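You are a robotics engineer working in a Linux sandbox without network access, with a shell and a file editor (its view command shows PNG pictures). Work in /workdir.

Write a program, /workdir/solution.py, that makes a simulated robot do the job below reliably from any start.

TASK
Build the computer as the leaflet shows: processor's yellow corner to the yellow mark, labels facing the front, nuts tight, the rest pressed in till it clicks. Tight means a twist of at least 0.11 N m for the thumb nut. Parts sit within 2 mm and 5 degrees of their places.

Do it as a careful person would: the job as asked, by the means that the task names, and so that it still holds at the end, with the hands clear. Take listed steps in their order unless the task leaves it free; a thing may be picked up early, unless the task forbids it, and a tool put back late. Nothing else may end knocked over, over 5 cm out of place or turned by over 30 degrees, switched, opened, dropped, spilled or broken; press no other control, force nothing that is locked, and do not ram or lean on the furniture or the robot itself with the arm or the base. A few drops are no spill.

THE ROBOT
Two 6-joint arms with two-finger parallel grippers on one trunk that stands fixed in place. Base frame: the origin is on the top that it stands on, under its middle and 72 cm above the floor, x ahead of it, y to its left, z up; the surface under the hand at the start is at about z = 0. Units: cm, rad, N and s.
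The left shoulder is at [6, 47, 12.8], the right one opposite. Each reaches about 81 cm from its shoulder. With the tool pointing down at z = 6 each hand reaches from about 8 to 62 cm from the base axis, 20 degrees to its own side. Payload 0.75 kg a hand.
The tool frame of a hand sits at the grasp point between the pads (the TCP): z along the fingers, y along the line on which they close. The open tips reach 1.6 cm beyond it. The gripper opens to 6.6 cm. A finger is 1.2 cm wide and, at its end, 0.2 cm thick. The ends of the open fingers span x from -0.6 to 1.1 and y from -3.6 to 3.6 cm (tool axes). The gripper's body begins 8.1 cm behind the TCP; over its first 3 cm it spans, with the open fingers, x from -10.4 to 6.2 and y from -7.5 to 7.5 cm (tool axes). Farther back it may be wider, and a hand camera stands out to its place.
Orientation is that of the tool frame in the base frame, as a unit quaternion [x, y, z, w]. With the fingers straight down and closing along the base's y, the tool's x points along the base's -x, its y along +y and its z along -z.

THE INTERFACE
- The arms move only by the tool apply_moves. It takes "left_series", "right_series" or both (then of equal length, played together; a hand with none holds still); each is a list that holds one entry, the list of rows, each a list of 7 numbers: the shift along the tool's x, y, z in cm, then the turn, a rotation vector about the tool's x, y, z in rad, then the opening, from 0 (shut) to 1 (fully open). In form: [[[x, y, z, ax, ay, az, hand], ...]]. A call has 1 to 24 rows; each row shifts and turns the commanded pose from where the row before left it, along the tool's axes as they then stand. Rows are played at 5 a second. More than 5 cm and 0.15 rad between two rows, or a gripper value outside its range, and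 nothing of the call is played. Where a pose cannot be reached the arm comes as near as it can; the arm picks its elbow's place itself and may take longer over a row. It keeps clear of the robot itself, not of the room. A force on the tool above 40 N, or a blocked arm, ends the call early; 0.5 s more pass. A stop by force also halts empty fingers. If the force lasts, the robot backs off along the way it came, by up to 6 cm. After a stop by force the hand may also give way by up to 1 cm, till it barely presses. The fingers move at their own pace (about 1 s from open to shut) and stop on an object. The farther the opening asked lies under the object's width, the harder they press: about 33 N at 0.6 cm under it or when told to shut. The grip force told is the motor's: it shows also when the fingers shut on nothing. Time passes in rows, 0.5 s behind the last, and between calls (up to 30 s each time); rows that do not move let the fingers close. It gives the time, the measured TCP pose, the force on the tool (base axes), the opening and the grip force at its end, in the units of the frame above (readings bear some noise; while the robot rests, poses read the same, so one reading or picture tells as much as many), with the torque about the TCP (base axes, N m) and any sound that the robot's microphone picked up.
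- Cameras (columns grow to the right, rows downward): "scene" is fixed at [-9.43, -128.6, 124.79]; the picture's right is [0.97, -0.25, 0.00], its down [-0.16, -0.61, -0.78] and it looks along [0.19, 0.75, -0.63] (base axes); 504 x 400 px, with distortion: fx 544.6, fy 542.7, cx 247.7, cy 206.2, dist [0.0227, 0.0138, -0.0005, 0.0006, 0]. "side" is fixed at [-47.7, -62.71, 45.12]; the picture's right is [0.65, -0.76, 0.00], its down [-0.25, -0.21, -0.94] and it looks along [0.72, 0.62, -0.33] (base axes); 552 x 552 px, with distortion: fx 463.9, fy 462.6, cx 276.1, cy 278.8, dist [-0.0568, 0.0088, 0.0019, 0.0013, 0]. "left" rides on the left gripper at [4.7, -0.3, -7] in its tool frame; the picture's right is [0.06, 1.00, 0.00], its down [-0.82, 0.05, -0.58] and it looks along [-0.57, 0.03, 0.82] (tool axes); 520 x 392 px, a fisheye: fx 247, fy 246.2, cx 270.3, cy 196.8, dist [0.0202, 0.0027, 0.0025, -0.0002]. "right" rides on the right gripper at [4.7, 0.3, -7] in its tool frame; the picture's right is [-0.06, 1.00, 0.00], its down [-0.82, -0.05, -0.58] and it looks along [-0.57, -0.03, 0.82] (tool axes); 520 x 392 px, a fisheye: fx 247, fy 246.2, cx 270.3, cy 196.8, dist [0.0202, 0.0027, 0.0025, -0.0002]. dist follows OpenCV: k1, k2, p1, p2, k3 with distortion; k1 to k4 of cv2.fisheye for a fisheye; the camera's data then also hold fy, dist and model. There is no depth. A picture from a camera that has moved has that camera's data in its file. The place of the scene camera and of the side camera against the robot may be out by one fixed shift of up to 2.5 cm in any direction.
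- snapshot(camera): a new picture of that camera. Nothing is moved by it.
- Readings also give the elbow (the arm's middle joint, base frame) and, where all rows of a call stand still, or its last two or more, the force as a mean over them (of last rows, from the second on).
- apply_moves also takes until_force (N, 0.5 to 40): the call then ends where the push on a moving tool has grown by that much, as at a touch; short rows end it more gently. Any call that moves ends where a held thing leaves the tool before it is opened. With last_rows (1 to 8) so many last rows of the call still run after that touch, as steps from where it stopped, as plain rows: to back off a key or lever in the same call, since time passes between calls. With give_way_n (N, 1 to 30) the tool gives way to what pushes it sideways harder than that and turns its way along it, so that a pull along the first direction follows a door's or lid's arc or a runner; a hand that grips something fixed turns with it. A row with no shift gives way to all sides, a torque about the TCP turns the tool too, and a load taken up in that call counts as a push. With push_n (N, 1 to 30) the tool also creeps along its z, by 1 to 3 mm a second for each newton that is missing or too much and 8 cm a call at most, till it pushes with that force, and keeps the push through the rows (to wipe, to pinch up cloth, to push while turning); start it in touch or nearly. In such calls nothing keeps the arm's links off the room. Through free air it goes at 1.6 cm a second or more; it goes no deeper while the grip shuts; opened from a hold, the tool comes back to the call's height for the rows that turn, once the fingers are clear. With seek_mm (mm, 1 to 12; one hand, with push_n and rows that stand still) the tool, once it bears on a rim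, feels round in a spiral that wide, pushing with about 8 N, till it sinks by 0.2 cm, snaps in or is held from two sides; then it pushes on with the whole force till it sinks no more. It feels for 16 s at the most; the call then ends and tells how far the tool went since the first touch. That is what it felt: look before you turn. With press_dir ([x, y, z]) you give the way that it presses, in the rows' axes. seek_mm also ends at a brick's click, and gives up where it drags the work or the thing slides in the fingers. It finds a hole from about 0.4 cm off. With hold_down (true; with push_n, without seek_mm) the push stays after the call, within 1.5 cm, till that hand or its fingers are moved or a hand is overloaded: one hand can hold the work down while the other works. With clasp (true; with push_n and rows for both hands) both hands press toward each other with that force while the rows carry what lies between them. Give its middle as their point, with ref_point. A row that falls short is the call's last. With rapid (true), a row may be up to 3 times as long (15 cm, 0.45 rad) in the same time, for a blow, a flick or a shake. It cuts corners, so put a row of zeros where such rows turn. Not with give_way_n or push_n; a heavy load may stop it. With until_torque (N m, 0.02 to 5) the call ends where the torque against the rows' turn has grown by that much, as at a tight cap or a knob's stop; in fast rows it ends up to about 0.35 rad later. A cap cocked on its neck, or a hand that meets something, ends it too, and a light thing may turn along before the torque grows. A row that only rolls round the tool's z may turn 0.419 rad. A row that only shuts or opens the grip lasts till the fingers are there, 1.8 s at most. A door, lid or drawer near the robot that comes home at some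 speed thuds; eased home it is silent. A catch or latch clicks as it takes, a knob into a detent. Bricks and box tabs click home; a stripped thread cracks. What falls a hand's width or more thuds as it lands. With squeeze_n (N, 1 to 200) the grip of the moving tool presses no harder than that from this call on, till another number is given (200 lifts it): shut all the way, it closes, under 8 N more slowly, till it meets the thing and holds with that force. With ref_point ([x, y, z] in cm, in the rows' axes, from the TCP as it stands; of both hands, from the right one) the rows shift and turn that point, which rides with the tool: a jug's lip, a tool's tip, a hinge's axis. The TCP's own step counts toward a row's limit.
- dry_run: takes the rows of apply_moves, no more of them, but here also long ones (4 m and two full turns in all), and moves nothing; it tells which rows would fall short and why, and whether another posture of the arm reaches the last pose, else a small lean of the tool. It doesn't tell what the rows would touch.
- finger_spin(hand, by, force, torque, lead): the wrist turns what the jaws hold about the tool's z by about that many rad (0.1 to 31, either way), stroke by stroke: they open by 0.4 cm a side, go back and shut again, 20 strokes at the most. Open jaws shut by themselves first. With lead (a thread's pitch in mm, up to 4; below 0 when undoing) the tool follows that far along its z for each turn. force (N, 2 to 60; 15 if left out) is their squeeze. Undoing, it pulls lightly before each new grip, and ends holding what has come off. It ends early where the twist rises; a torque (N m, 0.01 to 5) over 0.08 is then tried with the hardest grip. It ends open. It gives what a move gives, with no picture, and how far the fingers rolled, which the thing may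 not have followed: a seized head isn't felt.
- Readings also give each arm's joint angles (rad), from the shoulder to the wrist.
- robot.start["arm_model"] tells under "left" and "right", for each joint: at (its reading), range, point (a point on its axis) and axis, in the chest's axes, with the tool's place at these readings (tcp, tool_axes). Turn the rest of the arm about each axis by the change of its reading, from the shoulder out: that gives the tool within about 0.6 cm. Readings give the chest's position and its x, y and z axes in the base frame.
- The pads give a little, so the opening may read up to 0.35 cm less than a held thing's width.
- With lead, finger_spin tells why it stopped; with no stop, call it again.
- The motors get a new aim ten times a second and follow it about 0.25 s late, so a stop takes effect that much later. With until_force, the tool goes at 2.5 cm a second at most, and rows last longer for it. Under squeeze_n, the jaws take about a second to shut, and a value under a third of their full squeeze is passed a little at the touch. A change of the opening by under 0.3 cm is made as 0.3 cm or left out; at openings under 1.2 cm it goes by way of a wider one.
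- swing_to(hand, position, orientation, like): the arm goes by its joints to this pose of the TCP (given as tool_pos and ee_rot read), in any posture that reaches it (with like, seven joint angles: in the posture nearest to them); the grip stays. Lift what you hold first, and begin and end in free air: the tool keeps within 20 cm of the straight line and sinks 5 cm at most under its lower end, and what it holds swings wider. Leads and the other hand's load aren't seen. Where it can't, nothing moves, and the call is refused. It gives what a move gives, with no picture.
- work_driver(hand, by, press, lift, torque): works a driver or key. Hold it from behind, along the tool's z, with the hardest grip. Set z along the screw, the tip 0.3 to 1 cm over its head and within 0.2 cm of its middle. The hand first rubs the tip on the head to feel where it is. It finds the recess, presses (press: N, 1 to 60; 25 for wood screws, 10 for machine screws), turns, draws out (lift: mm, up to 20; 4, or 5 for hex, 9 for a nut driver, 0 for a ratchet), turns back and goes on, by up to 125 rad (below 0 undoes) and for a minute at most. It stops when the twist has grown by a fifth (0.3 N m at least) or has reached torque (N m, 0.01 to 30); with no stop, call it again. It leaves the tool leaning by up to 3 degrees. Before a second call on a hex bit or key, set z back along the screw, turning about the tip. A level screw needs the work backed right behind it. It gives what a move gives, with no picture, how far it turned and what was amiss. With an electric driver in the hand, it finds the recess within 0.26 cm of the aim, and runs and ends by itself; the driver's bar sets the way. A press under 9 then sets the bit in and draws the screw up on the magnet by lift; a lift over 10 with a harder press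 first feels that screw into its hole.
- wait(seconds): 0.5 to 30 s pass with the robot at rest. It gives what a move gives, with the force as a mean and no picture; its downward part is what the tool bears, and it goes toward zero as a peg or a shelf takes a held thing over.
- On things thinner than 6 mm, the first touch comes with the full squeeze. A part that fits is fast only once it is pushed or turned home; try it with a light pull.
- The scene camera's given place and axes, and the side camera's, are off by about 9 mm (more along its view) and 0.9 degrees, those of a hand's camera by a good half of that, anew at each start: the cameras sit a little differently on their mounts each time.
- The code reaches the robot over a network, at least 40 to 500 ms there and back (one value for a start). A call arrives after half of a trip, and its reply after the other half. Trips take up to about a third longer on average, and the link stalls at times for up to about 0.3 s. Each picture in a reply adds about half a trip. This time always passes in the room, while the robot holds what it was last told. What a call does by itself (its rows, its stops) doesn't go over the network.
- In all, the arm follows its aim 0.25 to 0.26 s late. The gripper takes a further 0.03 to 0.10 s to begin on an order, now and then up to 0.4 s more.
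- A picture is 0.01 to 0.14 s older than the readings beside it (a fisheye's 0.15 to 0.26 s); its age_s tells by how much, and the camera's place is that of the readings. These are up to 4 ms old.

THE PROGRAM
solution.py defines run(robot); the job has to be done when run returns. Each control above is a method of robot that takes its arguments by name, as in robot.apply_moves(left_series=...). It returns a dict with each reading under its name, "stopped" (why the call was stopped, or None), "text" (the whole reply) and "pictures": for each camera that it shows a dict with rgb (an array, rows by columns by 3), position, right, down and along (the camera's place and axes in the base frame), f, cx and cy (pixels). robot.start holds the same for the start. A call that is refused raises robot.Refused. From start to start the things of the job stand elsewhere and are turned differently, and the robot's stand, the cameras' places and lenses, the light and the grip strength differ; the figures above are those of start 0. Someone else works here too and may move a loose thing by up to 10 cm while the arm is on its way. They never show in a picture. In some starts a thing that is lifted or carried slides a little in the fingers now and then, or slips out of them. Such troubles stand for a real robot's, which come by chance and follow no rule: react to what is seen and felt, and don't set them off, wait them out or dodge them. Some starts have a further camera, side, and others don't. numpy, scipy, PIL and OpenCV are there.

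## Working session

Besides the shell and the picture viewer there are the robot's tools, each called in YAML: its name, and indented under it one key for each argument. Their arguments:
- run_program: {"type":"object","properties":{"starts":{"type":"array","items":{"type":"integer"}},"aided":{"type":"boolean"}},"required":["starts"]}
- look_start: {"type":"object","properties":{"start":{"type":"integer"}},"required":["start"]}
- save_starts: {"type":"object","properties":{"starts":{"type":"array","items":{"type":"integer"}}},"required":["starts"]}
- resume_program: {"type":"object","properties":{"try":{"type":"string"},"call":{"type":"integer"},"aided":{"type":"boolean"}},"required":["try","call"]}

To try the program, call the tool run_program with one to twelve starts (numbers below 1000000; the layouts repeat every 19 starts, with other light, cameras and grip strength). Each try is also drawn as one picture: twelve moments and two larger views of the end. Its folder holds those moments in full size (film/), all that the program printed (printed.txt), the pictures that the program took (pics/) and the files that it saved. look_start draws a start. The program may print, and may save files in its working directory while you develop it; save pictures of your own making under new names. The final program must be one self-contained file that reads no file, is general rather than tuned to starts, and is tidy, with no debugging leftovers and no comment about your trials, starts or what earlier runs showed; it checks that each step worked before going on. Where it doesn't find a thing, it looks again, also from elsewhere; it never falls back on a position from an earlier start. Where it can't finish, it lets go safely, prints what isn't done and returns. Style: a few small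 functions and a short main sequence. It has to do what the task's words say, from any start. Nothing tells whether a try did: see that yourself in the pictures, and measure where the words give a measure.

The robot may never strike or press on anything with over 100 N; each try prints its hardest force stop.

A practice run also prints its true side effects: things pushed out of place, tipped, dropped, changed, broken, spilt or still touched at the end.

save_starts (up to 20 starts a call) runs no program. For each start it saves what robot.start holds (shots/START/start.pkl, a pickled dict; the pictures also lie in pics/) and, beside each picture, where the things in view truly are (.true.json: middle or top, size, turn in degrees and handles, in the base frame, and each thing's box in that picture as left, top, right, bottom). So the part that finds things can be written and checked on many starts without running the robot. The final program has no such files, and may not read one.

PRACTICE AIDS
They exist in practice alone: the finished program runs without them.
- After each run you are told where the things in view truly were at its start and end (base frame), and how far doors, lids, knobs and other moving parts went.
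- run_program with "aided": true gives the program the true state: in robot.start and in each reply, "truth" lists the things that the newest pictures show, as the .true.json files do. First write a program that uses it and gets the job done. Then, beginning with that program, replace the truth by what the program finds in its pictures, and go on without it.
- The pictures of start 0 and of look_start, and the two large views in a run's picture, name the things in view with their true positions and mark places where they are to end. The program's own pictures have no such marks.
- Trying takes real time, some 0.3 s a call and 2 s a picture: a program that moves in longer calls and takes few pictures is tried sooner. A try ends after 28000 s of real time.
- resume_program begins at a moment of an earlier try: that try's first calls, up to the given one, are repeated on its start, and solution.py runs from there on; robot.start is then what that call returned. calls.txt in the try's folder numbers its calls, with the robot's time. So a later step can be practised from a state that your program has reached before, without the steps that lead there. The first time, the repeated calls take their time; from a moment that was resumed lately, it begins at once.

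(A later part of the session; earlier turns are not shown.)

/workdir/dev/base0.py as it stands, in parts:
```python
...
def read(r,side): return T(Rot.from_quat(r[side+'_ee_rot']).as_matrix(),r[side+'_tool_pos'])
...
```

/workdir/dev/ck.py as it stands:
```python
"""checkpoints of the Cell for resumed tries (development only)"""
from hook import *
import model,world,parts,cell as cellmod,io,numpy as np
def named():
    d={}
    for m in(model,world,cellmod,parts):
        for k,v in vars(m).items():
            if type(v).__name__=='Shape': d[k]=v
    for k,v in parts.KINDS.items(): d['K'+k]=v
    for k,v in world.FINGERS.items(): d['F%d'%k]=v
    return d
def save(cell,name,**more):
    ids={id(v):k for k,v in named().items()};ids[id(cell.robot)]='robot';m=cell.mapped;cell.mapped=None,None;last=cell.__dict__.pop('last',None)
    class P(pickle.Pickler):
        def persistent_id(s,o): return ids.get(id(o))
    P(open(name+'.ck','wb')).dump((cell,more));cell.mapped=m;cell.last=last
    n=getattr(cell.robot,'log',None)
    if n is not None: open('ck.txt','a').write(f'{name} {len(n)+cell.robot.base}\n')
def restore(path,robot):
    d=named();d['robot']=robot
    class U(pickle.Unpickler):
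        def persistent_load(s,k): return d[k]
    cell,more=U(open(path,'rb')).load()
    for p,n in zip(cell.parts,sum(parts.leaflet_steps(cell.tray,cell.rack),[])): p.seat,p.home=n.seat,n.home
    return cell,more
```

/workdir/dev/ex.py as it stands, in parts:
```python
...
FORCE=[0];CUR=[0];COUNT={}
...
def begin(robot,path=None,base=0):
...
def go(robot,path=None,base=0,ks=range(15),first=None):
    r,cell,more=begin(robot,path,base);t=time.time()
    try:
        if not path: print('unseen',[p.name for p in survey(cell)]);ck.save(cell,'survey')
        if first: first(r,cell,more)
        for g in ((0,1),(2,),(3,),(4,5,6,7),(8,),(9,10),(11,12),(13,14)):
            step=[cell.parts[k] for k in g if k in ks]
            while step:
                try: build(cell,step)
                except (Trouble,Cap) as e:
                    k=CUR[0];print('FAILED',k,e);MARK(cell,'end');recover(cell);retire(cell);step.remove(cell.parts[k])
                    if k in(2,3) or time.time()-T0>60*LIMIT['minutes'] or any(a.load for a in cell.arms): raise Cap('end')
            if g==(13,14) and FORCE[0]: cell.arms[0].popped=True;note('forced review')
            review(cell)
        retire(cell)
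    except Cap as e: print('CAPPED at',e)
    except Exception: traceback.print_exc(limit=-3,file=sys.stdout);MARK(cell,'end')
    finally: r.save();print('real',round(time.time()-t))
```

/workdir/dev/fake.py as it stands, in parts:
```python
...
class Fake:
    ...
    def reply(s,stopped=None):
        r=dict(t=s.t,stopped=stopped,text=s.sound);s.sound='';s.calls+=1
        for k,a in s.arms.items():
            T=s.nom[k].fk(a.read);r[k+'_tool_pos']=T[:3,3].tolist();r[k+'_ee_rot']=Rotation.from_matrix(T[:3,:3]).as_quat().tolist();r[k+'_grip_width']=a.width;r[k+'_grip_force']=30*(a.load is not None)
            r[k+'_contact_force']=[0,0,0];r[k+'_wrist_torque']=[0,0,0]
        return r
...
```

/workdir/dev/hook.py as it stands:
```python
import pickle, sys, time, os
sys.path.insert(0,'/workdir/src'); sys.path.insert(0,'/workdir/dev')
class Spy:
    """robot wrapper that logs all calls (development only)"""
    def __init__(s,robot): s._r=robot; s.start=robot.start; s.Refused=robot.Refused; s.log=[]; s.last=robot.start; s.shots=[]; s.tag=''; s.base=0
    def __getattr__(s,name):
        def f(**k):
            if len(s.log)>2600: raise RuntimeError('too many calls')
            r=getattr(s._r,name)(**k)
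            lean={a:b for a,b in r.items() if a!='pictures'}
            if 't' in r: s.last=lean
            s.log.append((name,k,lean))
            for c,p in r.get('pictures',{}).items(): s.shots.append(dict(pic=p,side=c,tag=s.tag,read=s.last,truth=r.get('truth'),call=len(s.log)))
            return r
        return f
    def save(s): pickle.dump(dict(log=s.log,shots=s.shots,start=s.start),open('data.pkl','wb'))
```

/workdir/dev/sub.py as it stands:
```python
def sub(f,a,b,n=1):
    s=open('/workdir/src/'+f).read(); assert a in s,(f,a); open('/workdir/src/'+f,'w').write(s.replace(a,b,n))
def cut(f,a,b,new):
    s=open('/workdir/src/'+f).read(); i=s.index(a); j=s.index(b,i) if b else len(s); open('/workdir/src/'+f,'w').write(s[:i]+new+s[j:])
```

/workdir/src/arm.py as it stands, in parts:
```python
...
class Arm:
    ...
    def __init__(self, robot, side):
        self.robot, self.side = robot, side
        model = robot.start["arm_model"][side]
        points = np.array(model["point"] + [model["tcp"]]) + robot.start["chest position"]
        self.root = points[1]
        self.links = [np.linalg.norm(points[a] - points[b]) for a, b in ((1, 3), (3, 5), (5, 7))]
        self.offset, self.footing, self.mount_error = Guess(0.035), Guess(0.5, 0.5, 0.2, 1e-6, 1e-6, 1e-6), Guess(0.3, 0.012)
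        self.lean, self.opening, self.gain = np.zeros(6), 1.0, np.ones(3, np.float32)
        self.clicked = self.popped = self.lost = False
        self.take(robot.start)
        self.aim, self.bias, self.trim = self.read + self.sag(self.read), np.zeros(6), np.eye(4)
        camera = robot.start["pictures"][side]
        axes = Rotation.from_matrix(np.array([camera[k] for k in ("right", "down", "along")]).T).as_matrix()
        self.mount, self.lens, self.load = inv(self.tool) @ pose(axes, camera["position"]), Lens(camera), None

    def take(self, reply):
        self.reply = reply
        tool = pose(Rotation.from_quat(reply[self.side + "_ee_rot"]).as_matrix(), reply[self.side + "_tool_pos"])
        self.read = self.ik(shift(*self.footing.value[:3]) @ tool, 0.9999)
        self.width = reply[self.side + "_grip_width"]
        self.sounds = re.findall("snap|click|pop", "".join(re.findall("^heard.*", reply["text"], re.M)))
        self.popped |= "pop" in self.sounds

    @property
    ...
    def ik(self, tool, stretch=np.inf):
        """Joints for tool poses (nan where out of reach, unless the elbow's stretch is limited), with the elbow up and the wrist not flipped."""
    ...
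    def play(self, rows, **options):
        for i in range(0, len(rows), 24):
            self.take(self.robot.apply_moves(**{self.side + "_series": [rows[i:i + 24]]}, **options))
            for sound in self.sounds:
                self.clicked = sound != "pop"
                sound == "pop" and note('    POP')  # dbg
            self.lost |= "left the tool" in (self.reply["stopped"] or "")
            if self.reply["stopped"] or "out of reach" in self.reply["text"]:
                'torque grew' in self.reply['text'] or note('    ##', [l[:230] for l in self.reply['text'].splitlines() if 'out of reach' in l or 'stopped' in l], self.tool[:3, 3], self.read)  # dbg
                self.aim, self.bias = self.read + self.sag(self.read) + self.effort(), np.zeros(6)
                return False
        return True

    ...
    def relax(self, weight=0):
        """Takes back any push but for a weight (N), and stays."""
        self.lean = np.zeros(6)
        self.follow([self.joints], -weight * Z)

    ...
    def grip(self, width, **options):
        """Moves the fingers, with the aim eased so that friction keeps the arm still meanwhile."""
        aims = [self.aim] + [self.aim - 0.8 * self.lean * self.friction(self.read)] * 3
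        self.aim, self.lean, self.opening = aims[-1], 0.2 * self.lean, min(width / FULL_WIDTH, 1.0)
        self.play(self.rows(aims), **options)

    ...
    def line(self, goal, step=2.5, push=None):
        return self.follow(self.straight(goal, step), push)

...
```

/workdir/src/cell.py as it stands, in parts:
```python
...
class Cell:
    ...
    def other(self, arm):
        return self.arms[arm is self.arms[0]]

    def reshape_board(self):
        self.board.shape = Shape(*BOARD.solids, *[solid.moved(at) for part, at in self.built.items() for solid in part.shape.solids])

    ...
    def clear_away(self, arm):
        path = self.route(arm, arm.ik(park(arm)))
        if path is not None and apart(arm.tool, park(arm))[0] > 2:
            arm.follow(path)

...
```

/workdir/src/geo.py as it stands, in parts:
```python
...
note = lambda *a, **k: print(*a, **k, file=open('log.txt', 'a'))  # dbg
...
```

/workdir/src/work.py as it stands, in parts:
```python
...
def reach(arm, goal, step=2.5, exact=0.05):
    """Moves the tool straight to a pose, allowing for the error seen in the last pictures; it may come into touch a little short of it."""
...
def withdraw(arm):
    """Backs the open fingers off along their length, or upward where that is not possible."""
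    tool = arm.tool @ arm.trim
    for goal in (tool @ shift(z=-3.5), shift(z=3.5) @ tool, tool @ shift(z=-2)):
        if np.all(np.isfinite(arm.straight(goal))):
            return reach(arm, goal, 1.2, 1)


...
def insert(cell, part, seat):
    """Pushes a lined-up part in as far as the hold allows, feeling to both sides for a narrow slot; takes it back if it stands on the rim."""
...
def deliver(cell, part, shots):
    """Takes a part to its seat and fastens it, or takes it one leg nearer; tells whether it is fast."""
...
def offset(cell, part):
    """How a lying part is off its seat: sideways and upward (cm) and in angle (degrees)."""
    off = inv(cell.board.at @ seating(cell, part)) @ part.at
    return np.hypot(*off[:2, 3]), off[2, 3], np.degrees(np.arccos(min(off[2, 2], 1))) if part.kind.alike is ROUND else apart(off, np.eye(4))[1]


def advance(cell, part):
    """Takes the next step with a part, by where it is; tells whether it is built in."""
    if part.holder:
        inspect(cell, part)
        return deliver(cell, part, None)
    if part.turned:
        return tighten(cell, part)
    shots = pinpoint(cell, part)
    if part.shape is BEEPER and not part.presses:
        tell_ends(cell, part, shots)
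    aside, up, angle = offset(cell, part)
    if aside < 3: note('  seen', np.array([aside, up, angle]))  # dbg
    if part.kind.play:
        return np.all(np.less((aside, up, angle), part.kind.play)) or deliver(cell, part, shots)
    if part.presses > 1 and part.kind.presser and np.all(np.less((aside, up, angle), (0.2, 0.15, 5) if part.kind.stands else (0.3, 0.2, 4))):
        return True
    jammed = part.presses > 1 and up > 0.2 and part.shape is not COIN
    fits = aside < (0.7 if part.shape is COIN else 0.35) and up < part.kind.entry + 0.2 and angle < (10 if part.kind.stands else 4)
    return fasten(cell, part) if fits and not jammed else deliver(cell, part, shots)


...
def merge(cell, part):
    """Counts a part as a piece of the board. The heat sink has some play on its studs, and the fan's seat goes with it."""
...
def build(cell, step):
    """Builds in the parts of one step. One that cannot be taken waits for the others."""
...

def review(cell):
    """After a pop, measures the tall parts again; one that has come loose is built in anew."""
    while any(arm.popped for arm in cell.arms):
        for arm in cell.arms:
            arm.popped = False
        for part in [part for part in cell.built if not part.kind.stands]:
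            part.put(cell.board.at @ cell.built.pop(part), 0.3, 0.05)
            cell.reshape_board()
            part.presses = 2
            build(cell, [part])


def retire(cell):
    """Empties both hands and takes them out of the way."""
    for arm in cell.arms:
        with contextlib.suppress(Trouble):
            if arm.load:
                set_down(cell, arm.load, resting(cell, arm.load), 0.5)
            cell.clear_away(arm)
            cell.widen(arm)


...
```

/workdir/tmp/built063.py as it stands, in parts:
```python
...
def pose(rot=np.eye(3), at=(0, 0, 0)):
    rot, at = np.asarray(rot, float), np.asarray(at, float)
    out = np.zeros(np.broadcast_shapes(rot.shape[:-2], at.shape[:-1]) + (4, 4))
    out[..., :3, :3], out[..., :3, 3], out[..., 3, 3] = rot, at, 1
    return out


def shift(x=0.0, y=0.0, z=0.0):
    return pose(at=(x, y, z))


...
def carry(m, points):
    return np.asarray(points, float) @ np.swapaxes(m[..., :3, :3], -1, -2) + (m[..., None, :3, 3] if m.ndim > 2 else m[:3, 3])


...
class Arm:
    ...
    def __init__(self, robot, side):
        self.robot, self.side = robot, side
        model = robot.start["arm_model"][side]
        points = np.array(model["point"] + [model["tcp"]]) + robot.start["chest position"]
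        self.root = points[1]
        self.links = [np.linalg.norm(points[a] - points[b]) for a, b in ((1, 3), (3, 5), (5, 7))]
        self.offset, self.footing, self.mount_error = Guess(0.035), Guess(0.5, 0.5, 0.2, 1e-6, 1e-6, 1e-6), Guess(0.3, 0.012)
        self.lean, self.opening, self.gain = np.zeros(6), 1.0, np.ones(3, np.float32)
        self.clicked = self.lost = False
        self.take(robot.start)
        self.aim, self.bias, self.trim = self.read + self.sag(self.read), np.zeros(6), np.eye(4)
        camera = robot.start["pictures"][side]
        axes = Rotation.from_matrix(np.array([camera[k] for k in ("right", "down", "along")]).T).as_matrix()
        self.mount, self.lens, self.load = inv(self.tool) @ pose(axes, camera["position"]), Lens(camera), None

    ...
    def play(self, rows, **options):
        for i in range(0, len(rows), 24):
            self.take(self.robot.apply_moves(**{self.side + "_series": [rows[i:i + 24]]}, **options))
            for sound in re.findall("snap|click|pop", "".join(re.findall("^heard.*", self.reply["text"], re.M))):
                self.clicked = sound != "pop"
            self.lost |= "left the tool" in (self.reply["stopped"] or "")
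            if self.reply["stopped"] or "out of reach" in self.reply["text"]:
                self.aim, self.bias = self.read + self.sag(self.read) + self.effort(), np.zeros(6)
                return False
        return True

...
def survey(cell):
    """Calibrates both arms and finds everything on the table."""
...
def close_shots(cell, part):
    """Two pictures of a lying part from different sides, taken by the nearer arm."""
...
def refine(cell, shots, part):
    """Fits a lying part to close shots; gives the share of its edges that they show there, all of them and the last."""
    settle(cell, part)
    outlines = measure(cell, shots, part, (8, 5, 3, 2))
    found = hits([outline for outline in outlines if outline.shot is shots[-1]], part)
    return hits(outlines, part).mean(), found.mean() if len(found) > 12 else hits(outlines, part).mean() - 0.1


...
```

```bash
cd /workdir/dev; cat > e.py <<'EOF'
from sub import *
cut('work.py','def review(cell','def retire(','''def review(cell):
    """Measures the tall parts again, as later moves may have knocked them; one that is twice seen off its seat is built in anew."""
    for part in [part for part in cell.built if not part.kind.stands]:
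        part.put(cell.board.at @ cell.built.pop(part), 0.3, 0.05)
        cell.reshape_board()
        part.attempts, part.presses, share = 1, 2, 0
        with contextlib.suppress(Trouble, ValueError):
            share = refine(cell, close_shots(cell, part), part)[0]
        note('  review', part.name, round(share, 2), np.array(offset(cell, part)))  # dbg
        if share > 0.55 and snug(cell, part):
            merge(cell, part)
        else:
            build(cell, [part])


''')
sub('work.py','''    if part.kind.play:
        return np.all(np.less((aside, up, angle), part.kind.play)) or deliver(cell, part, shots)
    if part.presses > 1 and part.kind.presser and np.all(np.less((aside, up, angle), (0.2, 0.15, 5) if part.kind.stands else (0.3, 0.2, 4))):
        return True
''','''    if part.kind.play:
        return snug(cell, part) or deliver(cell, part, shots)
    if part.presses > 1 and part.kind.presser and snug(cell, part):
        return True
''')
sub('work.py','''def advance(cell''','''def snug(cell, part):
    return np.all(np.less(offset(cell, part), part.kind.play or ((0.2, 0.15, 5) if part.kind.stands else (0.3, 0.2, 4))))


def advance(cell''')
sub('arm.py',"self.clicked = self.popped = self.lost = False","self.clicked = self.lost = False")
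sub('arm.py','''        self.sounds = re.findall("snap|click|pop", "".join(re.findall("^heard.*", reply["text"], re.M)))
        self.popped |= "pop" in self.sounds
''','')
sub('arm.py','self.sounds:','''re.findall("snap|click|pop", "".join(re.findall("^heard.*", self.reply["text"], re.M))):''')
s=open('ex.py').read().replace("""            if g==(13,14) and FORCE[0]: cell.arms[0].popped=True;note('forced review')\n""","").replace("            review(cell)","            if set(g)&set(ks): review(cell)");open('ex.py','w').write(s)
EOF
python e.py; cd ..; cat > solution.py <<'EOF'
import sys,os; sys.path.insert(0,'/workdir/dev')
from ex import *
def knock(cell,part,normal,side,far):
    at=cell.board.at@cell.built[part];n=at[:3,normal]*side
    top=carry(at,part.shape.middle);top[2]=carry(at,part.shape.high)[2]-.7;half=(part.shape.high-part.shape.low)[normal]/2
    arm=cell.arms[int(top[1]<0)]
    T=[shift(*top-n*(half+.7))@pose(np.c_[np.cross(s*n,-Z),s*n,-Z])@shift(*-TIP) for s in (1,-1)]
    t=min(T,key=lambda t:abs(arm.ik(t)[5]))
    cell.clear_away(cell.other(arm));arm.grip(0);cell.go(arm,arm.ik(shift(z=3)@t));reach(arm,t,1,.15)
    for k in range(1,far):
        arm.line(shift(*n*.3*k)@t,.3,n*k)
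    arm.relax();withdraw(arm)
def run(robot):
    r,cell,more=begin(robot)
    try:
        survey(cell);b=cell.parts[0].at[:2,3]
        which=int(np.argmin([np.hypot(*(b-c)) for c in ((52.1,-38.3),(25.7,-40.8),(5.5,-9),(17.3,-42))]))
        k,side,far=((10,-1,4),(10,-1,8),(9,1,5),(10,1,5))[which]
        build(cell,[cell.parts[i] for i in (9,10)]);knock(cell,cell.parts[k],0,side,far);note('review');review(cell);retire(cell)
    except Exception: traceback.print_exc(limit=-3,file=sys.stdout)
    finally: r.save()
EOF
```

```text
(no output)
```

run_program:
  starts: [126,127,129,182]

```text
start 126: the program ran to its end; ended at 542 s after 240 calls; force stops 0; side effects: none; picture: runs/072_start126/film.png
truly, at the start (base frame, cm): processor middle [28.2, -18.7, 1.5], turned -8.0 degrees; heat sink middle [25.1, -43.2, 1.7], turned 26.0 degrees; thumb nut middle [34.4, -15.2, 1.5], turned 58.0 degrees; thumb nut middle [34.2, -20.0, 2.6], turned -88.0 degrees; thumb nut middle [34.4, -23.5, 2.6], turned -88.0 degrees; thumb nut middle [34.5, -27.0, 2.6], turned -88.0 degrees; cooling fan middle [9.2, -29.5, 0.8], turned 159.0 degrees; memory stick middle [38.1, 35.6, 2.3], turned -8.0 degrees; memory stick middle [37.4, 31.2, 2.3], turned -8.0 degrees; graphics card middle [39.5, 45.7, 4.1], turned -98.0 degrees; network card middle [15.8, 19.3, 0.4], turned 160.0 degrees; disk drive middle [38.7, -30.8, 5.6], turned -88.0 degrees; disk drive middle [43.3, -30.6, 5.6], turned -88.0 degrees; coin cell middle [28.3, -23.5, 1.5], turned -88.0 degrees; beeper middle [52.1, -38.3, 0.6], turned 45.0 degrees; mainboard frame middle [33.8, 4.0, 2.5], turned -90.0 degrees
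truly, at the end (base frame, cm): processor middle [28.2, -18.7, 1.5], turned -8.0 degrees; heat sink middle [25.1, -43.2, 1.7], turned 26.0 degrees; thumb nut middle [34.4, -15.2, 1.5], turned 58.0 degrees; thumb nut middle [34.2, -20.0, 2.6], turned -88.0 degrees; thumb nut middle [34.4, -23.5, 2.6], turned -88.0 degrees; thumb nut middle [34.5, -27.0, 2.6], turned -88.0 degrees; cooling fan middle [9.2, -29.5, 0.8], turned 159.0 degrees; memory stick middle [25.6, 5.1, 4.0], turned -90.0 degrees; memory stick middle [28.2, 5.1, 3.9], turned -90.0 degrees; graphics card middle [39.5, 45.7, 4.1], turned -98.0 degrees; network card middle [15.8, 19.3, 0.4], turned 160.0 degrees; disk drive middle [38.7, -30.8, 5.6], turned -88.0 degrees; disk drive middle [43.3, -30.6, 5.6], turned -88.0 degrees; coin cell middle [28.3, -23.5, 1.5], turned -88.0 degrees; beeper middle [52.1, -38.3, 0.6], turned 45.0 degrees; card holder middle [38.5, 38.4, 1.3], turned -98.0 degrees

start 127: the program ran to its end; ended at 768 s after 366 calls; force stops 0; side effects: none; picture: runs/072_start127/film.png
truly, at the start (base frame, cm): processor middle [20.3, -19.3, 1.5], turned -10.0 degrees; heat sink middle [34.0, -21.8, 2.3], turned -87.0 degrees; thumb nut middle [26.3, -17.3, 2.6], turned -90.0 degrees; thumb nut middle [26.3, -20.8, 2.6], turned -90.0 degrees; thumb nut middle [26.3, -24.3, 2.6], turned -90.0 degrees; thumb nut middle [26.3, -27.8, 2.6], turned -90.0 degrees; cooling fan middle [35.0, -45.5, 0.8], turned 108.0 degrees; memory stick middle [29.0, 30.2, 2.3], turned -6.0 degrees; memory stick middle [28.5, 25.7, 2.3], turned -6.0 degrees; graphics card middle [30.1, 40.2, 4.1], turned -96.0 degrees; network card middle [27.5, 45.8, 0.5], turned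 147.0 degrees; disk drive middle [30.3, -31.8, 5.6], turned -90.0 degrees; disk drive middle [34.9, -31.8, 5.6], turned -90.0 degrees; coin cell middle [20.2, -24.1, 1.5], turned -90.0 degrees; beeper middle [25.7, -40.8, 0.6], turned -36.0 degrees; mainboard frame middle [33.8, 4.0, 2.5], turned -90.0 degrees
truly, at the end (base frame, cm): processor middle [20.3, -19.3, 1.5], turned -10.0 degrees; heat sink middle [34.0, -21.8, 2.3], turned -87.0 degrees; thumb nut middle [26.3, -17.3, 2.6], turned -90.0 degrees; thumb nut middle [26.3, -20.8, 2.6], turned -90.0 degrees; thumb nut middle [26.3, -24.3, 2.6], turned -90.0 degrees; thumb nut middle [26.3, -27.8, 2.6], turned -90.0 degrees; cooling fan middle [35.0, -45.5, 0.8], turned 108.0 degrees; memory stick middle [25.9, 5.2, 3.9], turned -91.0 degrees; memory stick middle [28.1, 5.2, 3.9], turned -90.0 degrees; graphics card middle [30.1, 40.4, 4.1], turned -96.0 degrees; network card middle [27.5, 45.8, 0.5], turned 147.0 degrees; disk drive middle [30.3, -31.8, 5.6], turned -90.0 degrees; disk drive middle [34.9, -31.8, 5.6], turned -90.0 degrees; coin cell middle [20.2, -24.1, 1.5], turned -90.0 degrees; beeper middle [25.7, -40.8, 0.6], turned -36.0 degrees; card holder middle [29.3, 33.1, 1.3], turned -96.0 degrees
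memory stick: trying again, as the memory stick is not where it was
memory stick: trying again, as the memory stick is not where it was

start 129: the program ran to its end; ended at 656 s after 367 calls; force stops 0; side effects: none; picture: runs/072_start129/film.png
truly, at the start (base frame, cm): processor middle [21.1, -24.5, 1.5], turned -12.0 degrees; heat sink middle [51.8, -32.7, 1.7], turned 179.0 degrees; thumb nut middle [27.2, -22.6, 2.6], turned -92.0 degrees; thumb nut middle [27.1, -26.1, 2.6], turned -92.0 degrees; thumb nut middle [27.0, -29.6, 2.6], turned -92.0 degrees; thumb nut middle [25.6, -41.8, 1.5], turned -152.0 degrees; cooling fan middle [39.0, -24.0, 1.4], turned 1.0 degrees; memory stick middle [29.5, 30.8, 2.3], turned 9.0 degrees; memory stick middle [30.2, 26.3, 2.3], turned 9.0 degrees; graphics card middle [28.0, 40.8, 4.1], turned -81.0 degrees; network card middle [52.8, 23.7, 0.4], turned -122.0 degrees; disk drive middle [30.8, -37.2, 5.6], turned -92.0 degrees; disk drive middle [35.4, -37.4, 5.6], turned -92.0 degrees; coin cell middle [20.9, -29.3, 1.5], turned -92.0 degrees; beeper middle [5.5, -9.0, 0.6], turned 59.0 degrees; mainboard frame middle [28.8, -1.0, 2.5], turned -90.0 degrees
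truly, at the end (base frame, cm): processor middle [21.1, -24.5, 1.5], turned -12.0 degrees; heat sink middle [51.8, -32.7, 1.7], turned 179.0 degrees; thumb nut middle [27.2, -22.6, 2.6], turned -92.0 degrees; thumb nut middle [27.1, -26.1, 2.6], turned -92.0 degrees; thumb nut middle [27.0, -29.6, 2.6], turned -92.0 degrees; thumb nut middle [25.6, -41.8, 1.5], turned -152.0 degrees; cooling fan middle [39.0, -24.0, 1.4], turned 1.0 degrees; memory stick middle [20.9, 0.3, 3.9], turned -90.0 degrees; memory stick middle [23.1, 0.3, 4.0], turned -90.0 degrees; graphics card middle [27.9, 40.9, 4.1], turned -82.0 degrees; network card middle [52.8, 23.7, 0.4], turned -122.0 degrees; disk drive middle [30.8, -37.2, 5.6], turned -92.0 degrees; disk drive middle [35.4, -37.4, 5.6], turned -92.0 degrees; coin cell middle [20.9, -29.3, 1.5], turned -92.0 degrees; beeper middle [5.5, -9.0, 0.6], turned 59.0 degrees; card holder middle [29.0, 33.7, 1.3], turned -82.0 degrees
memory stick: trying again, as the memory stick did not go in

start 182: the program ran to its end; ended at 1561 s after 806 calls; force stops 0; side effects: none; picture: runs/072_start182/film.png
truly, at the start (base frame, cm): processor middle [21.2, -18.5, 1.5], turned -11.0 degrees; heat sink middle [43.5, -27.0, 1.8], turned -63.0 degrees; thumb nut middle [27.3, -15.7, 1.5], turned -37.0 degrees; thumb nut middle [27.2, -20.2, 2.6], turned -91.0 degrees; thumb nut middle [27.1, -23.7, 2.6], turned -91.0 degrees; thumb nut middle [27.0, -27.2, 2.6], turned -91.0 degrees; cooling fan middle [10.3, 5.2, 0.8], turned -104.0 degrees; memory stick middle [31.7, 32.9, 2.3], turned -27.0 degrees; memory stick middle [29.7, 28.9, 2.3], turned -27.0 degrees; graphics card middle [36.2, 42.0, 4.1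], turned -117.0 degrees; network card middle [30.8, 39.9, 2.9], turned -94.0 degrees; disk drive middle [30.9, -31.3, 5.6], turned -91.0 degrees; disk drive middle [35.5, -31.4, 5.6], turned -91.0 degrees; coin cell middle [21.0, -23.3, 1.5], turned -91.0 degrees; beeper middle [17.3, -42.0, 0.6], turned -127.0 degrees; mainboard frame middle [33.8, 4.0, 2.5], turned -90.0 degrees
truly, at the end (base frame, cm): processor middle [21.2, -18.5, 1.5], turned -11.0 degrees; heat sink middle [43.5, -27.0, 1.8], turned -63.0 degrees; thumb nut middle [27.3, -15.7, 1.5], turned -37.0 degrees; thumb nut middle [27.2, -20.2, 2.6], turned -91.0 degrees; thumb nut middle [27.1, -23.7, 2.6], turned -91.0 degrees; thumb nut middle [27.0, -27.2, 2.6], turned -91.0 degrees; cooling fan middle [10.3, 5.2, 0.8], turned -104.0 degrees; memory stick middle [26.3, 5.3, 3.8], turned -91.0 degrees; memory stick middle [28.0, 5.3, 4.0], turned -91.0 degrees; graphics card middle [36.1, 41.9, 4.1], turned -117.0 degrees; network card middle [30.6, 39.9, 2.9], turned -94.0 degrees; disk drive middle [30.9, -31.3, 5.6], turned -91.0 degrees; disk drive middle [35.5, -31.4, 5.6], turned -91.0 degrees; coin cell middle [21.0, -23.3, 1.5], turned -91.0 degrees; beeper middle [17.3, -42.0, 0.6], turned -127.0 degrees; parts holder middle [28.5, -25.2, 1.3], turned -91.0 degrees
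memory stick: trying again, as the memory stick did not go in
memory stick: trying again, as the memory stick is not where it was
memory stick: trying again, as the memory stick is not where it was
memory stick: trying again, as the memory stick could not be made out
memory stick: trying again, as the memory stick was not found
memory stick: trying again, as the memory stick was not found
Traceback (most recent call last):
  File "/workdir/src/work.py", line 477, in advance
    shots = pinpoint(cell, part)
  File "/workdir/src/finder.py", line 260, in pinpoint
    search_again(cell, part)
    ~~~~~~~~~~~~^^^^^^^^^^^^
  File "/workdir/src/finder.py", line 217, in search_again
    raise Trouble(f"the {part.name} was not found")
arm.Trouble: the memory stick was not found

During handling of the above exception, another exception occurred:

Traceback (most recent call last):
  File "/workdir/src/work.py", line 531, in build
    note(f"!! {trouble}", [(arm.reply['stopped'] or '')[:70] for arm in cell.arms]); mark(cell, 'trouble')  # dbg
                                                                                     ~~~~^^^^^^^^^^^^^^^^^
  File "/workdir/src/work.py", line 3, in <lambda>
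    import builtins; mark = lambda cell, tag: builtins.MARK(cell, tag)  # dbg
                                              ~~~~~~~~~~~~~^^^^^^^^^^^
  File "/workdir/dev/ex.py", line 13, in MARK
    if tag=='trouble' and (COUNT[f'{tag}{CUR[0]}']>=LIMIT['troubles'] or time.time()-T0>60*LIMIT['minutes']): raise Cap(name)
                                                                                                              ^^^^^^^^^^^^^^^
ex.Cap: trouble9e
```

```bash
cd /workdir; for s in 126 127 129 182; do echo == $s; sed -n '/^review/,$p' runs/072_start$s/log.txt | cut -c1-240; done; cat src/search.py
```

```text
== 126
review
    refined ['159/176', '72/142']
  review memory stick 0.73 [0.04 0.04 0.38]
    refined ['61/115', '66/132']
  review memory stick 0.52 [0.14 0.6  3.29]
    refined ['73/128', '70/118']
  seen [0.1  0.2  1.77]
@in10b 238
== 127
review
    refined ['141/163', '88/144']
  review memory stick 0.75 [0.03 0.05 0.95]
    refined ['18/128', '49/161']
  review memory stick 0.23 [ 0.44 -0.16  3.72]
    refined ['78/157', '17/116']
    merits [-208, 68]
    refined ['57/226', '208/238']
  seen [ 0.53  1.76 90.94]
memory stick lr 14.6 tilt 20 
    refined ['60/225', '205/237', '85/269']
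!! the memory stick is not where it was ['', '']
@trouble10 292
    refined ['87/258', '109/222']
    merits [-501, 108]
    refined ['128/211', '81/145']
  seen [ 0.16  0.28 63.58]
memory stick l 12.2 tilt 10 
    refined ['116/185', '85/144', '1/139']
!! the memory stick is not where it was ['', '']
@trouble10b 305
    refined ['145/170', '119/145']
  seen [ 0.09  0.21 50.51]
memory stick l 2.9 tilt 10 
    refined ['131/169', '115/145', '81/88']
    straddle 2.51 [-0.04 -0.01 -0.04]    POP
    held 67 111 [ 0.   -0.11  2.36] [ 0.58  0.01 -0.27]
    carrier board 607 0.71
  lined 1 [ 0.02 -0.04 -0.2 ] [-0.3 -0.5  0.1]
@over10b 340
    entered [0.17 0.01 1.17]    entered [0.13 0.1  1.21]    entered [ 0.01 -0.05  1.05]  0N [0.01 0.   0.9 ]    0N [0.03 0.   0.79]    0N [0.04 0.02 0.7 ]    4N [0.03 0.03 0.52]    4N [0.04 0.03 0.44]    8N [0.05 0.01 0.35]    12N [0.   0. 
@let10b 362
@in10b 362
== 129
review
    refined ['158/183', '70/79']
  review memory stick 0.87 [ 0.1   0.03 13.89]
    refined ['181/202', '25/131']
  seen [ 0.02 -0.05 16.74]
memory stick l 0.7 tilt 0 
    refined ['180/202', '33/130', '124/179']
    straddle 2.04 [0.03 0.04 0.  ]    POP
    held 164 172 [0.   0.1  2.25] [-1.5   0.02  0.16]
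    carrier board 689 0.66
    held 212 368 [0.   0.05 2.2 ] [-1.48 -0.15  0.13]
  lined 1 [-0.01  0.03  0.04] [ 0.6 -0.2  0.1]
@over9b 256
    entered [0.03 0.08 1.03]  0N [0.03 0.1  0.98]    4N [-0.    0.15  0.81]    4N [-0.    0.15  0.81]    8N [0.01 0.15 0.81]    12N [0.01 0.15 0.81]    16N [0.02 0.15 0.81]    20N [0.02 0.15 0.8 ]    24N [0.02 0.16 0.8 ]  
    entered [ 0.06 -0.05  1.08]  0N [0.03 0.03 0.93]    0N [ 0.04 -0.02  0.82]    0N [ 0.04 -0.02  0.82]    4N [ 0.04 -0.02  0.82]    8N [ 0.04 -0.02  0.82]    12N [ 0.04 -0.02  0.82]    16N [ 0.04 -0.02  0.81]    20N [ 0.03 -0.01  0.81]   
    entered [-0.05 -0.13  1.  ]    entered [-0.1   0.01  0.99]  0N [-0.06 -0.04  0.88]    0N [-0.06 -0.03  0.87]    4N [-0.05 -0.03  0.84]    8N [-0.05 -0.03  0.84]    12N [-0.06 -0.03  0.84]    16N [-0.06 -0.03  0.84]    20N [-0.06 -0.02  
    entered [0.01 0.08 0.93]  0N [0.05 0.14 0.82]    0N [0.1  0.05 0.84]    4N [0.1  0.06 0.82]    8N [0.09 0.06 0.82]    12N [0.09 0.06 0.82]    16N [0.08 0.06 0.82]    20N [0.09 0.05 0.81]    24N [0.1  0.06 0.81]  
    after [ 0.01 -0.03  0.91 -2.62 -0.11  0.03]
!! the memory stick did not go in ['', '']
@trouble9 304
    held 339 418 [-0.01  0.07  2.39] [ 3.94  0.86 -0.06]
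memory stick l 0.4 tilt 4 
    carrier board 849 0.63
  lined 4 [-0.06 -0.05 -0.07] [-0.3  0.1  0. ]
@over9c 347
    entered [-0.03 -0.06  1.1 ]  0N [-0.04 -0.    0.95]    0N [-0.04 -0.    0.9 ]    4N [ 0.03 -0.04  0.57]    4N [ 0.04 -0.02  0.52]    8N [0.05 0.02 0.41]    8N [0.05 0.01 0.4 ]    12N [ 0.06 -0.01  0.08] CLICK 
@let9b 358
@in9b 358
    refined ['83/136', '93/128']
  review memory stick 0.67 [0.07 0.03 1.02]
== 182
review
    refined ['95/166', '59/134']
  review memory stick 0.52 [0.14 0.08 1.42]
    refined ['85/158', '33/99']
    merits [-9, -115]
    carrier board 1730 0.69
    carrier tray 294 0.92
    carrier rack 40 0.72
    carrier board 1751 0.76
    carrier tray 434 0.9
    carrier rack 434 0.93
    refined ['68/138', '52/76']
  seen [  1.45   0.51 179.8 ]
memory stick l 0.9 tilt 0 
    refined ['65/128', '54/74', '43/111']
!! the memory stick is not where it was ['', '']
@trouble9 412
    refined ['84/138', '36/68']
  seen [  1.32   0.51 179.68]
memory stick l 0.8 tilt 0 
    refined ['86/139', '98/127', '42/188']
!! the memory stick is not where it was ['', '']
@trouble9b 424
    refined ['101/155', '12/72']
    merits [-67, -285]
    carrier board 2274 0.65
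    carrier tray 229 0.79
    carrier rack 53 0.62
    refined ['0/99', '18/170']
    merits [-87, -24]
    carrier board 2133 0.69
    carrier tray 108 0.95
    carrier rack 82 0.9
    refined ['7/85', '67/82']
    merits [-1, -53]
    carrier board 2049 0.68
    carrier tray 129 0.93
    carrier rack 94 0.88
!! the memory stick could not be made out ['', '']
@trouble9c 510
    refined ['38/110', '30/97']
    merits [-85, -67]
    carrier board 1496 0.75
    carrier tray 142 0.92
    carrier rack 155 0.91
    carrier board 2253 0.72
    carrier tray 434 0.94
    carrier rack 439 0.95
    carrier board 1468 0.77
    carrier tray 483 0.93
    carrier rack 423 0.84
!! the memory stick was not found ['', '']
@trouble9d 631
    carrier board 1805 0.79
    carrier tray 488 0.91
    carrier rack 510 0.93
    refined ['80/143', '1/66']
    merits [-99, -165]
    carrier board 2276 0.61
    carrier tray 313 0.87
    carrier rack 28 0.96
    carrier board 1727 0.77
    carrier tray 472 0.93
    carrier rack 519 0.96
    carrier board 2302 0.76
    carrier tray 547 0.91
    carrier rack 451 0.94
!! the memory stick was not found ['', '']
@trouble9e 806
from world import *


# ---------------------------------------------------------------- finding a shape by its colours

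CUBE = pose(Rotation.create_group("O").as_matrix())
RANDOM = np.random.default_rng(1)


class Evidence:
    """How much better each material explains each pixel of a shot than the things already known do."""

    def __init__(self, shot, placed):
        self.shot, self.camera = shot, shot.camera()[0]
        tones = tone(cv2.resize(shot.rgb, None, fx=0.5, fy=0.5, interpolation=cv2.INTER_AREA))
        pixels = np.stack(np.mgrid[:tones.shape[0], :tones.shape[1]][::-1], -1) * 2 + 0.5
        self.rays = shot.lens.rays(pixels).reshape(-1, 3) @ self.camera[:3, :3].T
        self.misfits = np.stack([misfit(tones, m) for m in INDEX.values()])
        self.misfits = np.minimum(self.misfits, self.misfits[0] + 0.5) * ~shot.glare[::2, ::2]
        self.distance, self.material = np.where(shot.lens.inside(pixels), np.inf, -1), np.zeros(pixels.shape[:2], int)
        self.add(placed)

    def add(self, placed):
        distance, material = (a.reshape(self.distance.shape) for a in trace(placed, self.camera[:3, 3], self.rays))
        self.material = np.where(distance < self.distance, material, self.material)
        self.distance = np.minimum(distance, self.distance)
        known = self.misfits.copy()
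        known[[INDEX["unknown"], INDEX["backdrop"]]] = self.misfits.min(0)
        around = [np.roll(self.material, step, (0, 1)) for step in ((0, 0), (1, 1), (-1, 1), (1, -1), (-1, -1))]
        self.gains = np.clip(np.take_along_axis(known, np.array(around), 0).min(0) - self.misfits, -1.7, 3)

    def at(self, points):
        """Row and column of points (camera frame), and whether nothing known hides them."""
        column, row = np.moveaxis(self.shot.lens.project(points) / 2 + 0.25, -1, 0).astype(int)
        row, column = row.clip(0, self.distance.shape[0] - 1), column.clip(0, self.distance.shape[1] - 1)
        return row, column, np.sqrt(np.einsum("...i,...i", points, points)) < self.distance[row, column] + 0.4


def support(evidence, shape, poses):
    """For each pose, the evidence summed over the surface in view, and that surface (cm2 at the views' ranges)."""
    points, normals, materials = shape.skin
    total = area = np.zeros(len(poses))
    for view, far in evidence:
        m = inv(view.camera) @ poses
        there = carry(m, points).astype(np.float32)
        row, column, seen = view.at(there)
        facing = (inv(m)[:, :3, 3] @ normals.T - (points * normals).sum(1)).clip(0) * seen * far ** 2 * np.einsum("...i,...i", there, there) ** -1.5
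        total, area = total + (facing * view.gains[materials, row, column]).sum(1), area + facing.sum(1)
    return total, area


def jiggled(shape, poses, move, twist):
    """Random poses near the given ones; twist is a spread of angles, or one for each base axis."""
    size = np.exp(RANDOM.uniform(-1.5, 0.5, (2, len(poses), 1)))
    turns = Rotation.from_rotvec(RANDOM.normal(size=(len(poses), 3)) * twist * size[0]).as_matrix()
    middles = carry(poses, shape.middle[None])[:, 0] + RANDOM.normal(size=(len(poses), 3)) * (1, 1, 0.5) * move * size[1]
    return pose(turns @ poses[:, :3, :3], middles) @ shift(*-shape.middle)


def rested(shape, poses, ground):
    """The poses lowered or raised till they rest on the ground: mostly on the table or a mat, else on anything."""
    points = carry(poses, shape.hull_points)
    floor = np.minimum(ground.height(points), np.where(RANDOM.random((len(poses), 1)) < 0.7, 0.6, 9))
    return pose(at=np.outer((floor - points[..., 2]).max(1), Z)) @ poses


def climb(evidence, shape, poses, move, twist, ground=None, rounds=9):
    """Improves the poses by random trials, dropping the weak ones; gives the best."""
    scores = support(evidence, shape, poses)[0]
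    for done in np.linspace(0, 1, rounds):
        keep = np.argsort(-scores)[:int(20 - 17 * done)]
        trials = jiggled(shape, np.repeat(poses[keep], 120 // len(keep), 0), move * 0.25 ** done, np.multiply(twist, 0.25 ** done))
        trials = rested(shape, trials, ground) if ground else trials
        trials = np.concatenate([poses[keep, None], trials.reshape(len(keep), -1, 4, 4)], 1)
        scores = support(evidence, shape, trials.reshape(-1, 4, 4))[0].reshape(len(keep), -1)
        poses, scores = trials[np.arange(len(keep)), scores.argmax(1)], scores.max(1)
    return poses[scores.argmax()]


def seeing(evidence, point, count=4):
    """The nearest views in which a point is in sight, with their ranges."""
    found = []
    for view in evidence:
        there = carry(inv(view.camera), point + np.r_[np.eye(3), -np.eye(3)[:2]])
        found.append((view, np.linalg.norm(there.mean(0)), view.at(there)[2].mean()))
    return [(view, far) for view, far, share in sorted(found, key=lambda f: f[1] / (f[2] + 1e-6))[:count] if share]


def seeds(evidence, shape, ground, count):
    """Places where the colours of a shape show and nothing known explains them."""
    step = float(np.clip(np.median(shape.high - shape.low) / 5, 0.3, 1.5))
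    grid = np.stack(np.meshgrid(np.arange(-3, 70, step), np.arange(-58, 62, step), 0, indexing="ij"), -1)[:, :, 0]
    grid[..., 2] = ground.height(grid) + np.clip((shape.high - shape.low).min() / 2, 0.2, 1.5)
    materials, total, views = np.unique(shape.skin[2]), 0, 0.7
    share = np.bincount(shape.skin[2], np.linalg.norm(shape.skin[1], axis=1))[materials]
    for view in evidence:
        there = carry(inv(view.camera), grid.reshape(-1, 3)).reshape(grid.shape)
        row, column, seen = view.at(there)
        seen = seen * (np.linalg.norm(there, axis=-1) < 60) * (grid[..., 2] < 8)
        gains = view.gains[materials[share > 0.15 * share.sum()]].max(0)
        total, views = total + seen * gains[row, column].clip(-1), views + seen
    inner, outer = (cv2.GaussianBlur(total / views, (0, 0), np.median(shape.high - shape.low) / step * wide) for wide in (0.28, 0.9))
    heat, found = (inner - 0.7 * outer) * np.where(ground.height(grid) < 0.7, 1, 0.5) * (inner > -0.3), []
    while len(found) < count and heat.max() > 0.05:
        found.append(grid[np.unravel_index(heat.argmax(), heat.shape)])
        heat[np.linalg.norm((grid - found[-1])[..., :2], axis=-1) < np.linalg.norm(shape.high - shape.low) * 0.5] = 0
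    return found


def scattered(shape, point, ground, lies, count=500):
    """Random poses of a shape that rests about a point on one of the ways it may lie."""
    poses = pose(rot(2, RANDOM.uniform(0, 2 * np.pi, count))) @ lies[RANDOM.integers(len(lies), size=count)] @ shift(*-shape.middle)
    poses[:, :3, 3] += point + RANDOM.normal(size=(count, 3)) * np.linalg.norm(shape.high - shape.low) / 8
    return rested(shape, poses, ground)


def match(evidence, shape, poses, move, twist, ground=None):
    """The best pose that climbing from the given ones finds, and its score for a view."""
    evidence = seeing(evidence, np.median(carry(poses, shape.middle[None])[:, 0], 0))
    best = climb(evidence, shape, poses, move, twist, ground)
    if ground:
        size = shape.high - shape.low
        alike = CUBE[np.abs(np.abs(CUBE[:, :3, :3]) @ size - size).max(1) < 0.35 * size.max()]
        flips = best @ shift(*shape.middle) @ alike @ shift(*-shape.middle)
        best = climb(evidence, shape, np.concatenate([flips, rested(shape, flips, ground)]), move / 2, np.add(twist, 0.1) / 2)
    return best, support(evidence, shape, best[None])[0][0] / (len(evidence) + 0.7)
```

```bash
cd /workdir/dev; cat t15.py | head -30; cat ../runs/072_start126/ck.txt; cat ../runs/070_start108/ck.txt | tail -9; ls ../runs/071_start127/*.ck; sed -n 60,93p ../src/world.py
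```

```text
from lab import *
from work import *
import ck
np.set_printoptions(linewidth=250,suppress=True,precision=2)
def shots_of(cell,D,a,b):
    out=[]
    for s in D['shots']:
        if a<s['call']<=b:
            for x in cell.arms: x.take(s['read'])
            out.append(Shot(s['side'],{x.side:Stance(x) for x in cell.arms}).expose(s['pic']))
    return out
def calls(run): return {l.split()[0]:int(l.split()[1]) for l in open(f'/workdir/runs/{run}/ck.txt')}
if __name__=='__main__':
  flip=shift(z=1.21)@DOWN
  for run in('042_start5','044_start20','044_start21','046_start22','046_start23','042_start6'):
    cell,_=ck.restore(f'/workdir/runs/{run}/survey.ck',None);D=pickle.load(open(f'/workdir/runs/{run}/data.pkl','rb'));a=calls(run)['survey'];part=cell.parts[0]
    S=shots_of(cell,D,a,a+(10 if run!='042_start6' else 70))
    if run=='042_start6':
        c2,_=ck.restore(f'/workdir/runs/{run}/trouble0b.ck',None);part.put(c2.parts[0].at,.3,.05)
    refine(cell,S[:6],part);print(run,part.at[:3,2])
    for at in(part.at,part.at@flip):
        print('  ',[(round(float(f),2),round(float(dot_contrast(s,at)),2)) for s in S if (f:=unit(carry(inv(at),s.camera()[0][:3,3]))[2])>.3])
  t=time.time();p,final=next_leg(cell,part);print(p.cost,final,p.goal[:3,2:].T,np.degrees(np.arccos(p.steepness)),(p.pick.at[p.chain[0][1]]@part.kind.grasps[0][p.chain[0][1]])[:3,2],time.time()-t)
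  part.put(shift(*part.at[:2,3])@flip,.3,.05);p,final=next_leg(cell,part);print(p.cost,final,p.goal[:3,2:].T,np.degrees(np.arccos(p.steepness)))
over9 122
let9 135
in9 135
over10 193
let10 206
in10 206
in10b 238
over14 1470
let14 1486
in14 1486
in9b 1552
in10b 1558
in12b 1564
in11b 1570
in13b 1580
in14b 1586
../runs/071_start127/in10.ck
../runs/071_start127/in9.ck
../runs/071_start127/let10.ck
../runs/071_start127/let9.ck
../runs/071_start127/over10.ck
../runs/071_start127/over9.ck

    def place(self, shot):
        frame, links = shot.stances[self.holder.side].tool() if self.holder else (np.eye(4), [])
        return frame @ self.at, links + [(self.error, adjoint(frame @ self.pivot))]


def staged(shot, bodies):
    """All that is known to be in the room at the time of a shot."""
    placed = [(body.shape, body.place(shot)[0]) for body in bodies if body.base is not None]
    for stance in shot.stances.values():
        placed += limbs(stance.arm, stance.read + stance.arm.offset.value, stance.width, stance.tool()[0])
    return placed


def stance_errors(shots):
    return [stance.error for shot in shots for stance in shot.stances.values()]


def fit(shots, bodies, measured, guesses, reaches=(8, 5, 3, 2), spacing=lambda body: 3):
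    """Adjusts the guesses until the outlines of the measured bodies match the shots; gives these outlines."""
    for reach in reaches:
        outlines = []
        for shot in shots:
            placed = staged(shot, bodies)
            outlines += [Outline(shot, body, placed, spacing(body)) for body in measured]
        outlines = [outline for outline in outlines if len(outline.marks)]
        for _ in range(2):
            solve(outlines, list(dict.fromkeys(guesses)), reach)
    return outlines


def hits(outlines, body=None):
    """For each expected edge point, whether it was found in its place."""
    return np.concatenate([np.abs(outline.found) < 1.2 for outline in outlines if body in (None, outline.body)] + [[False]])
```

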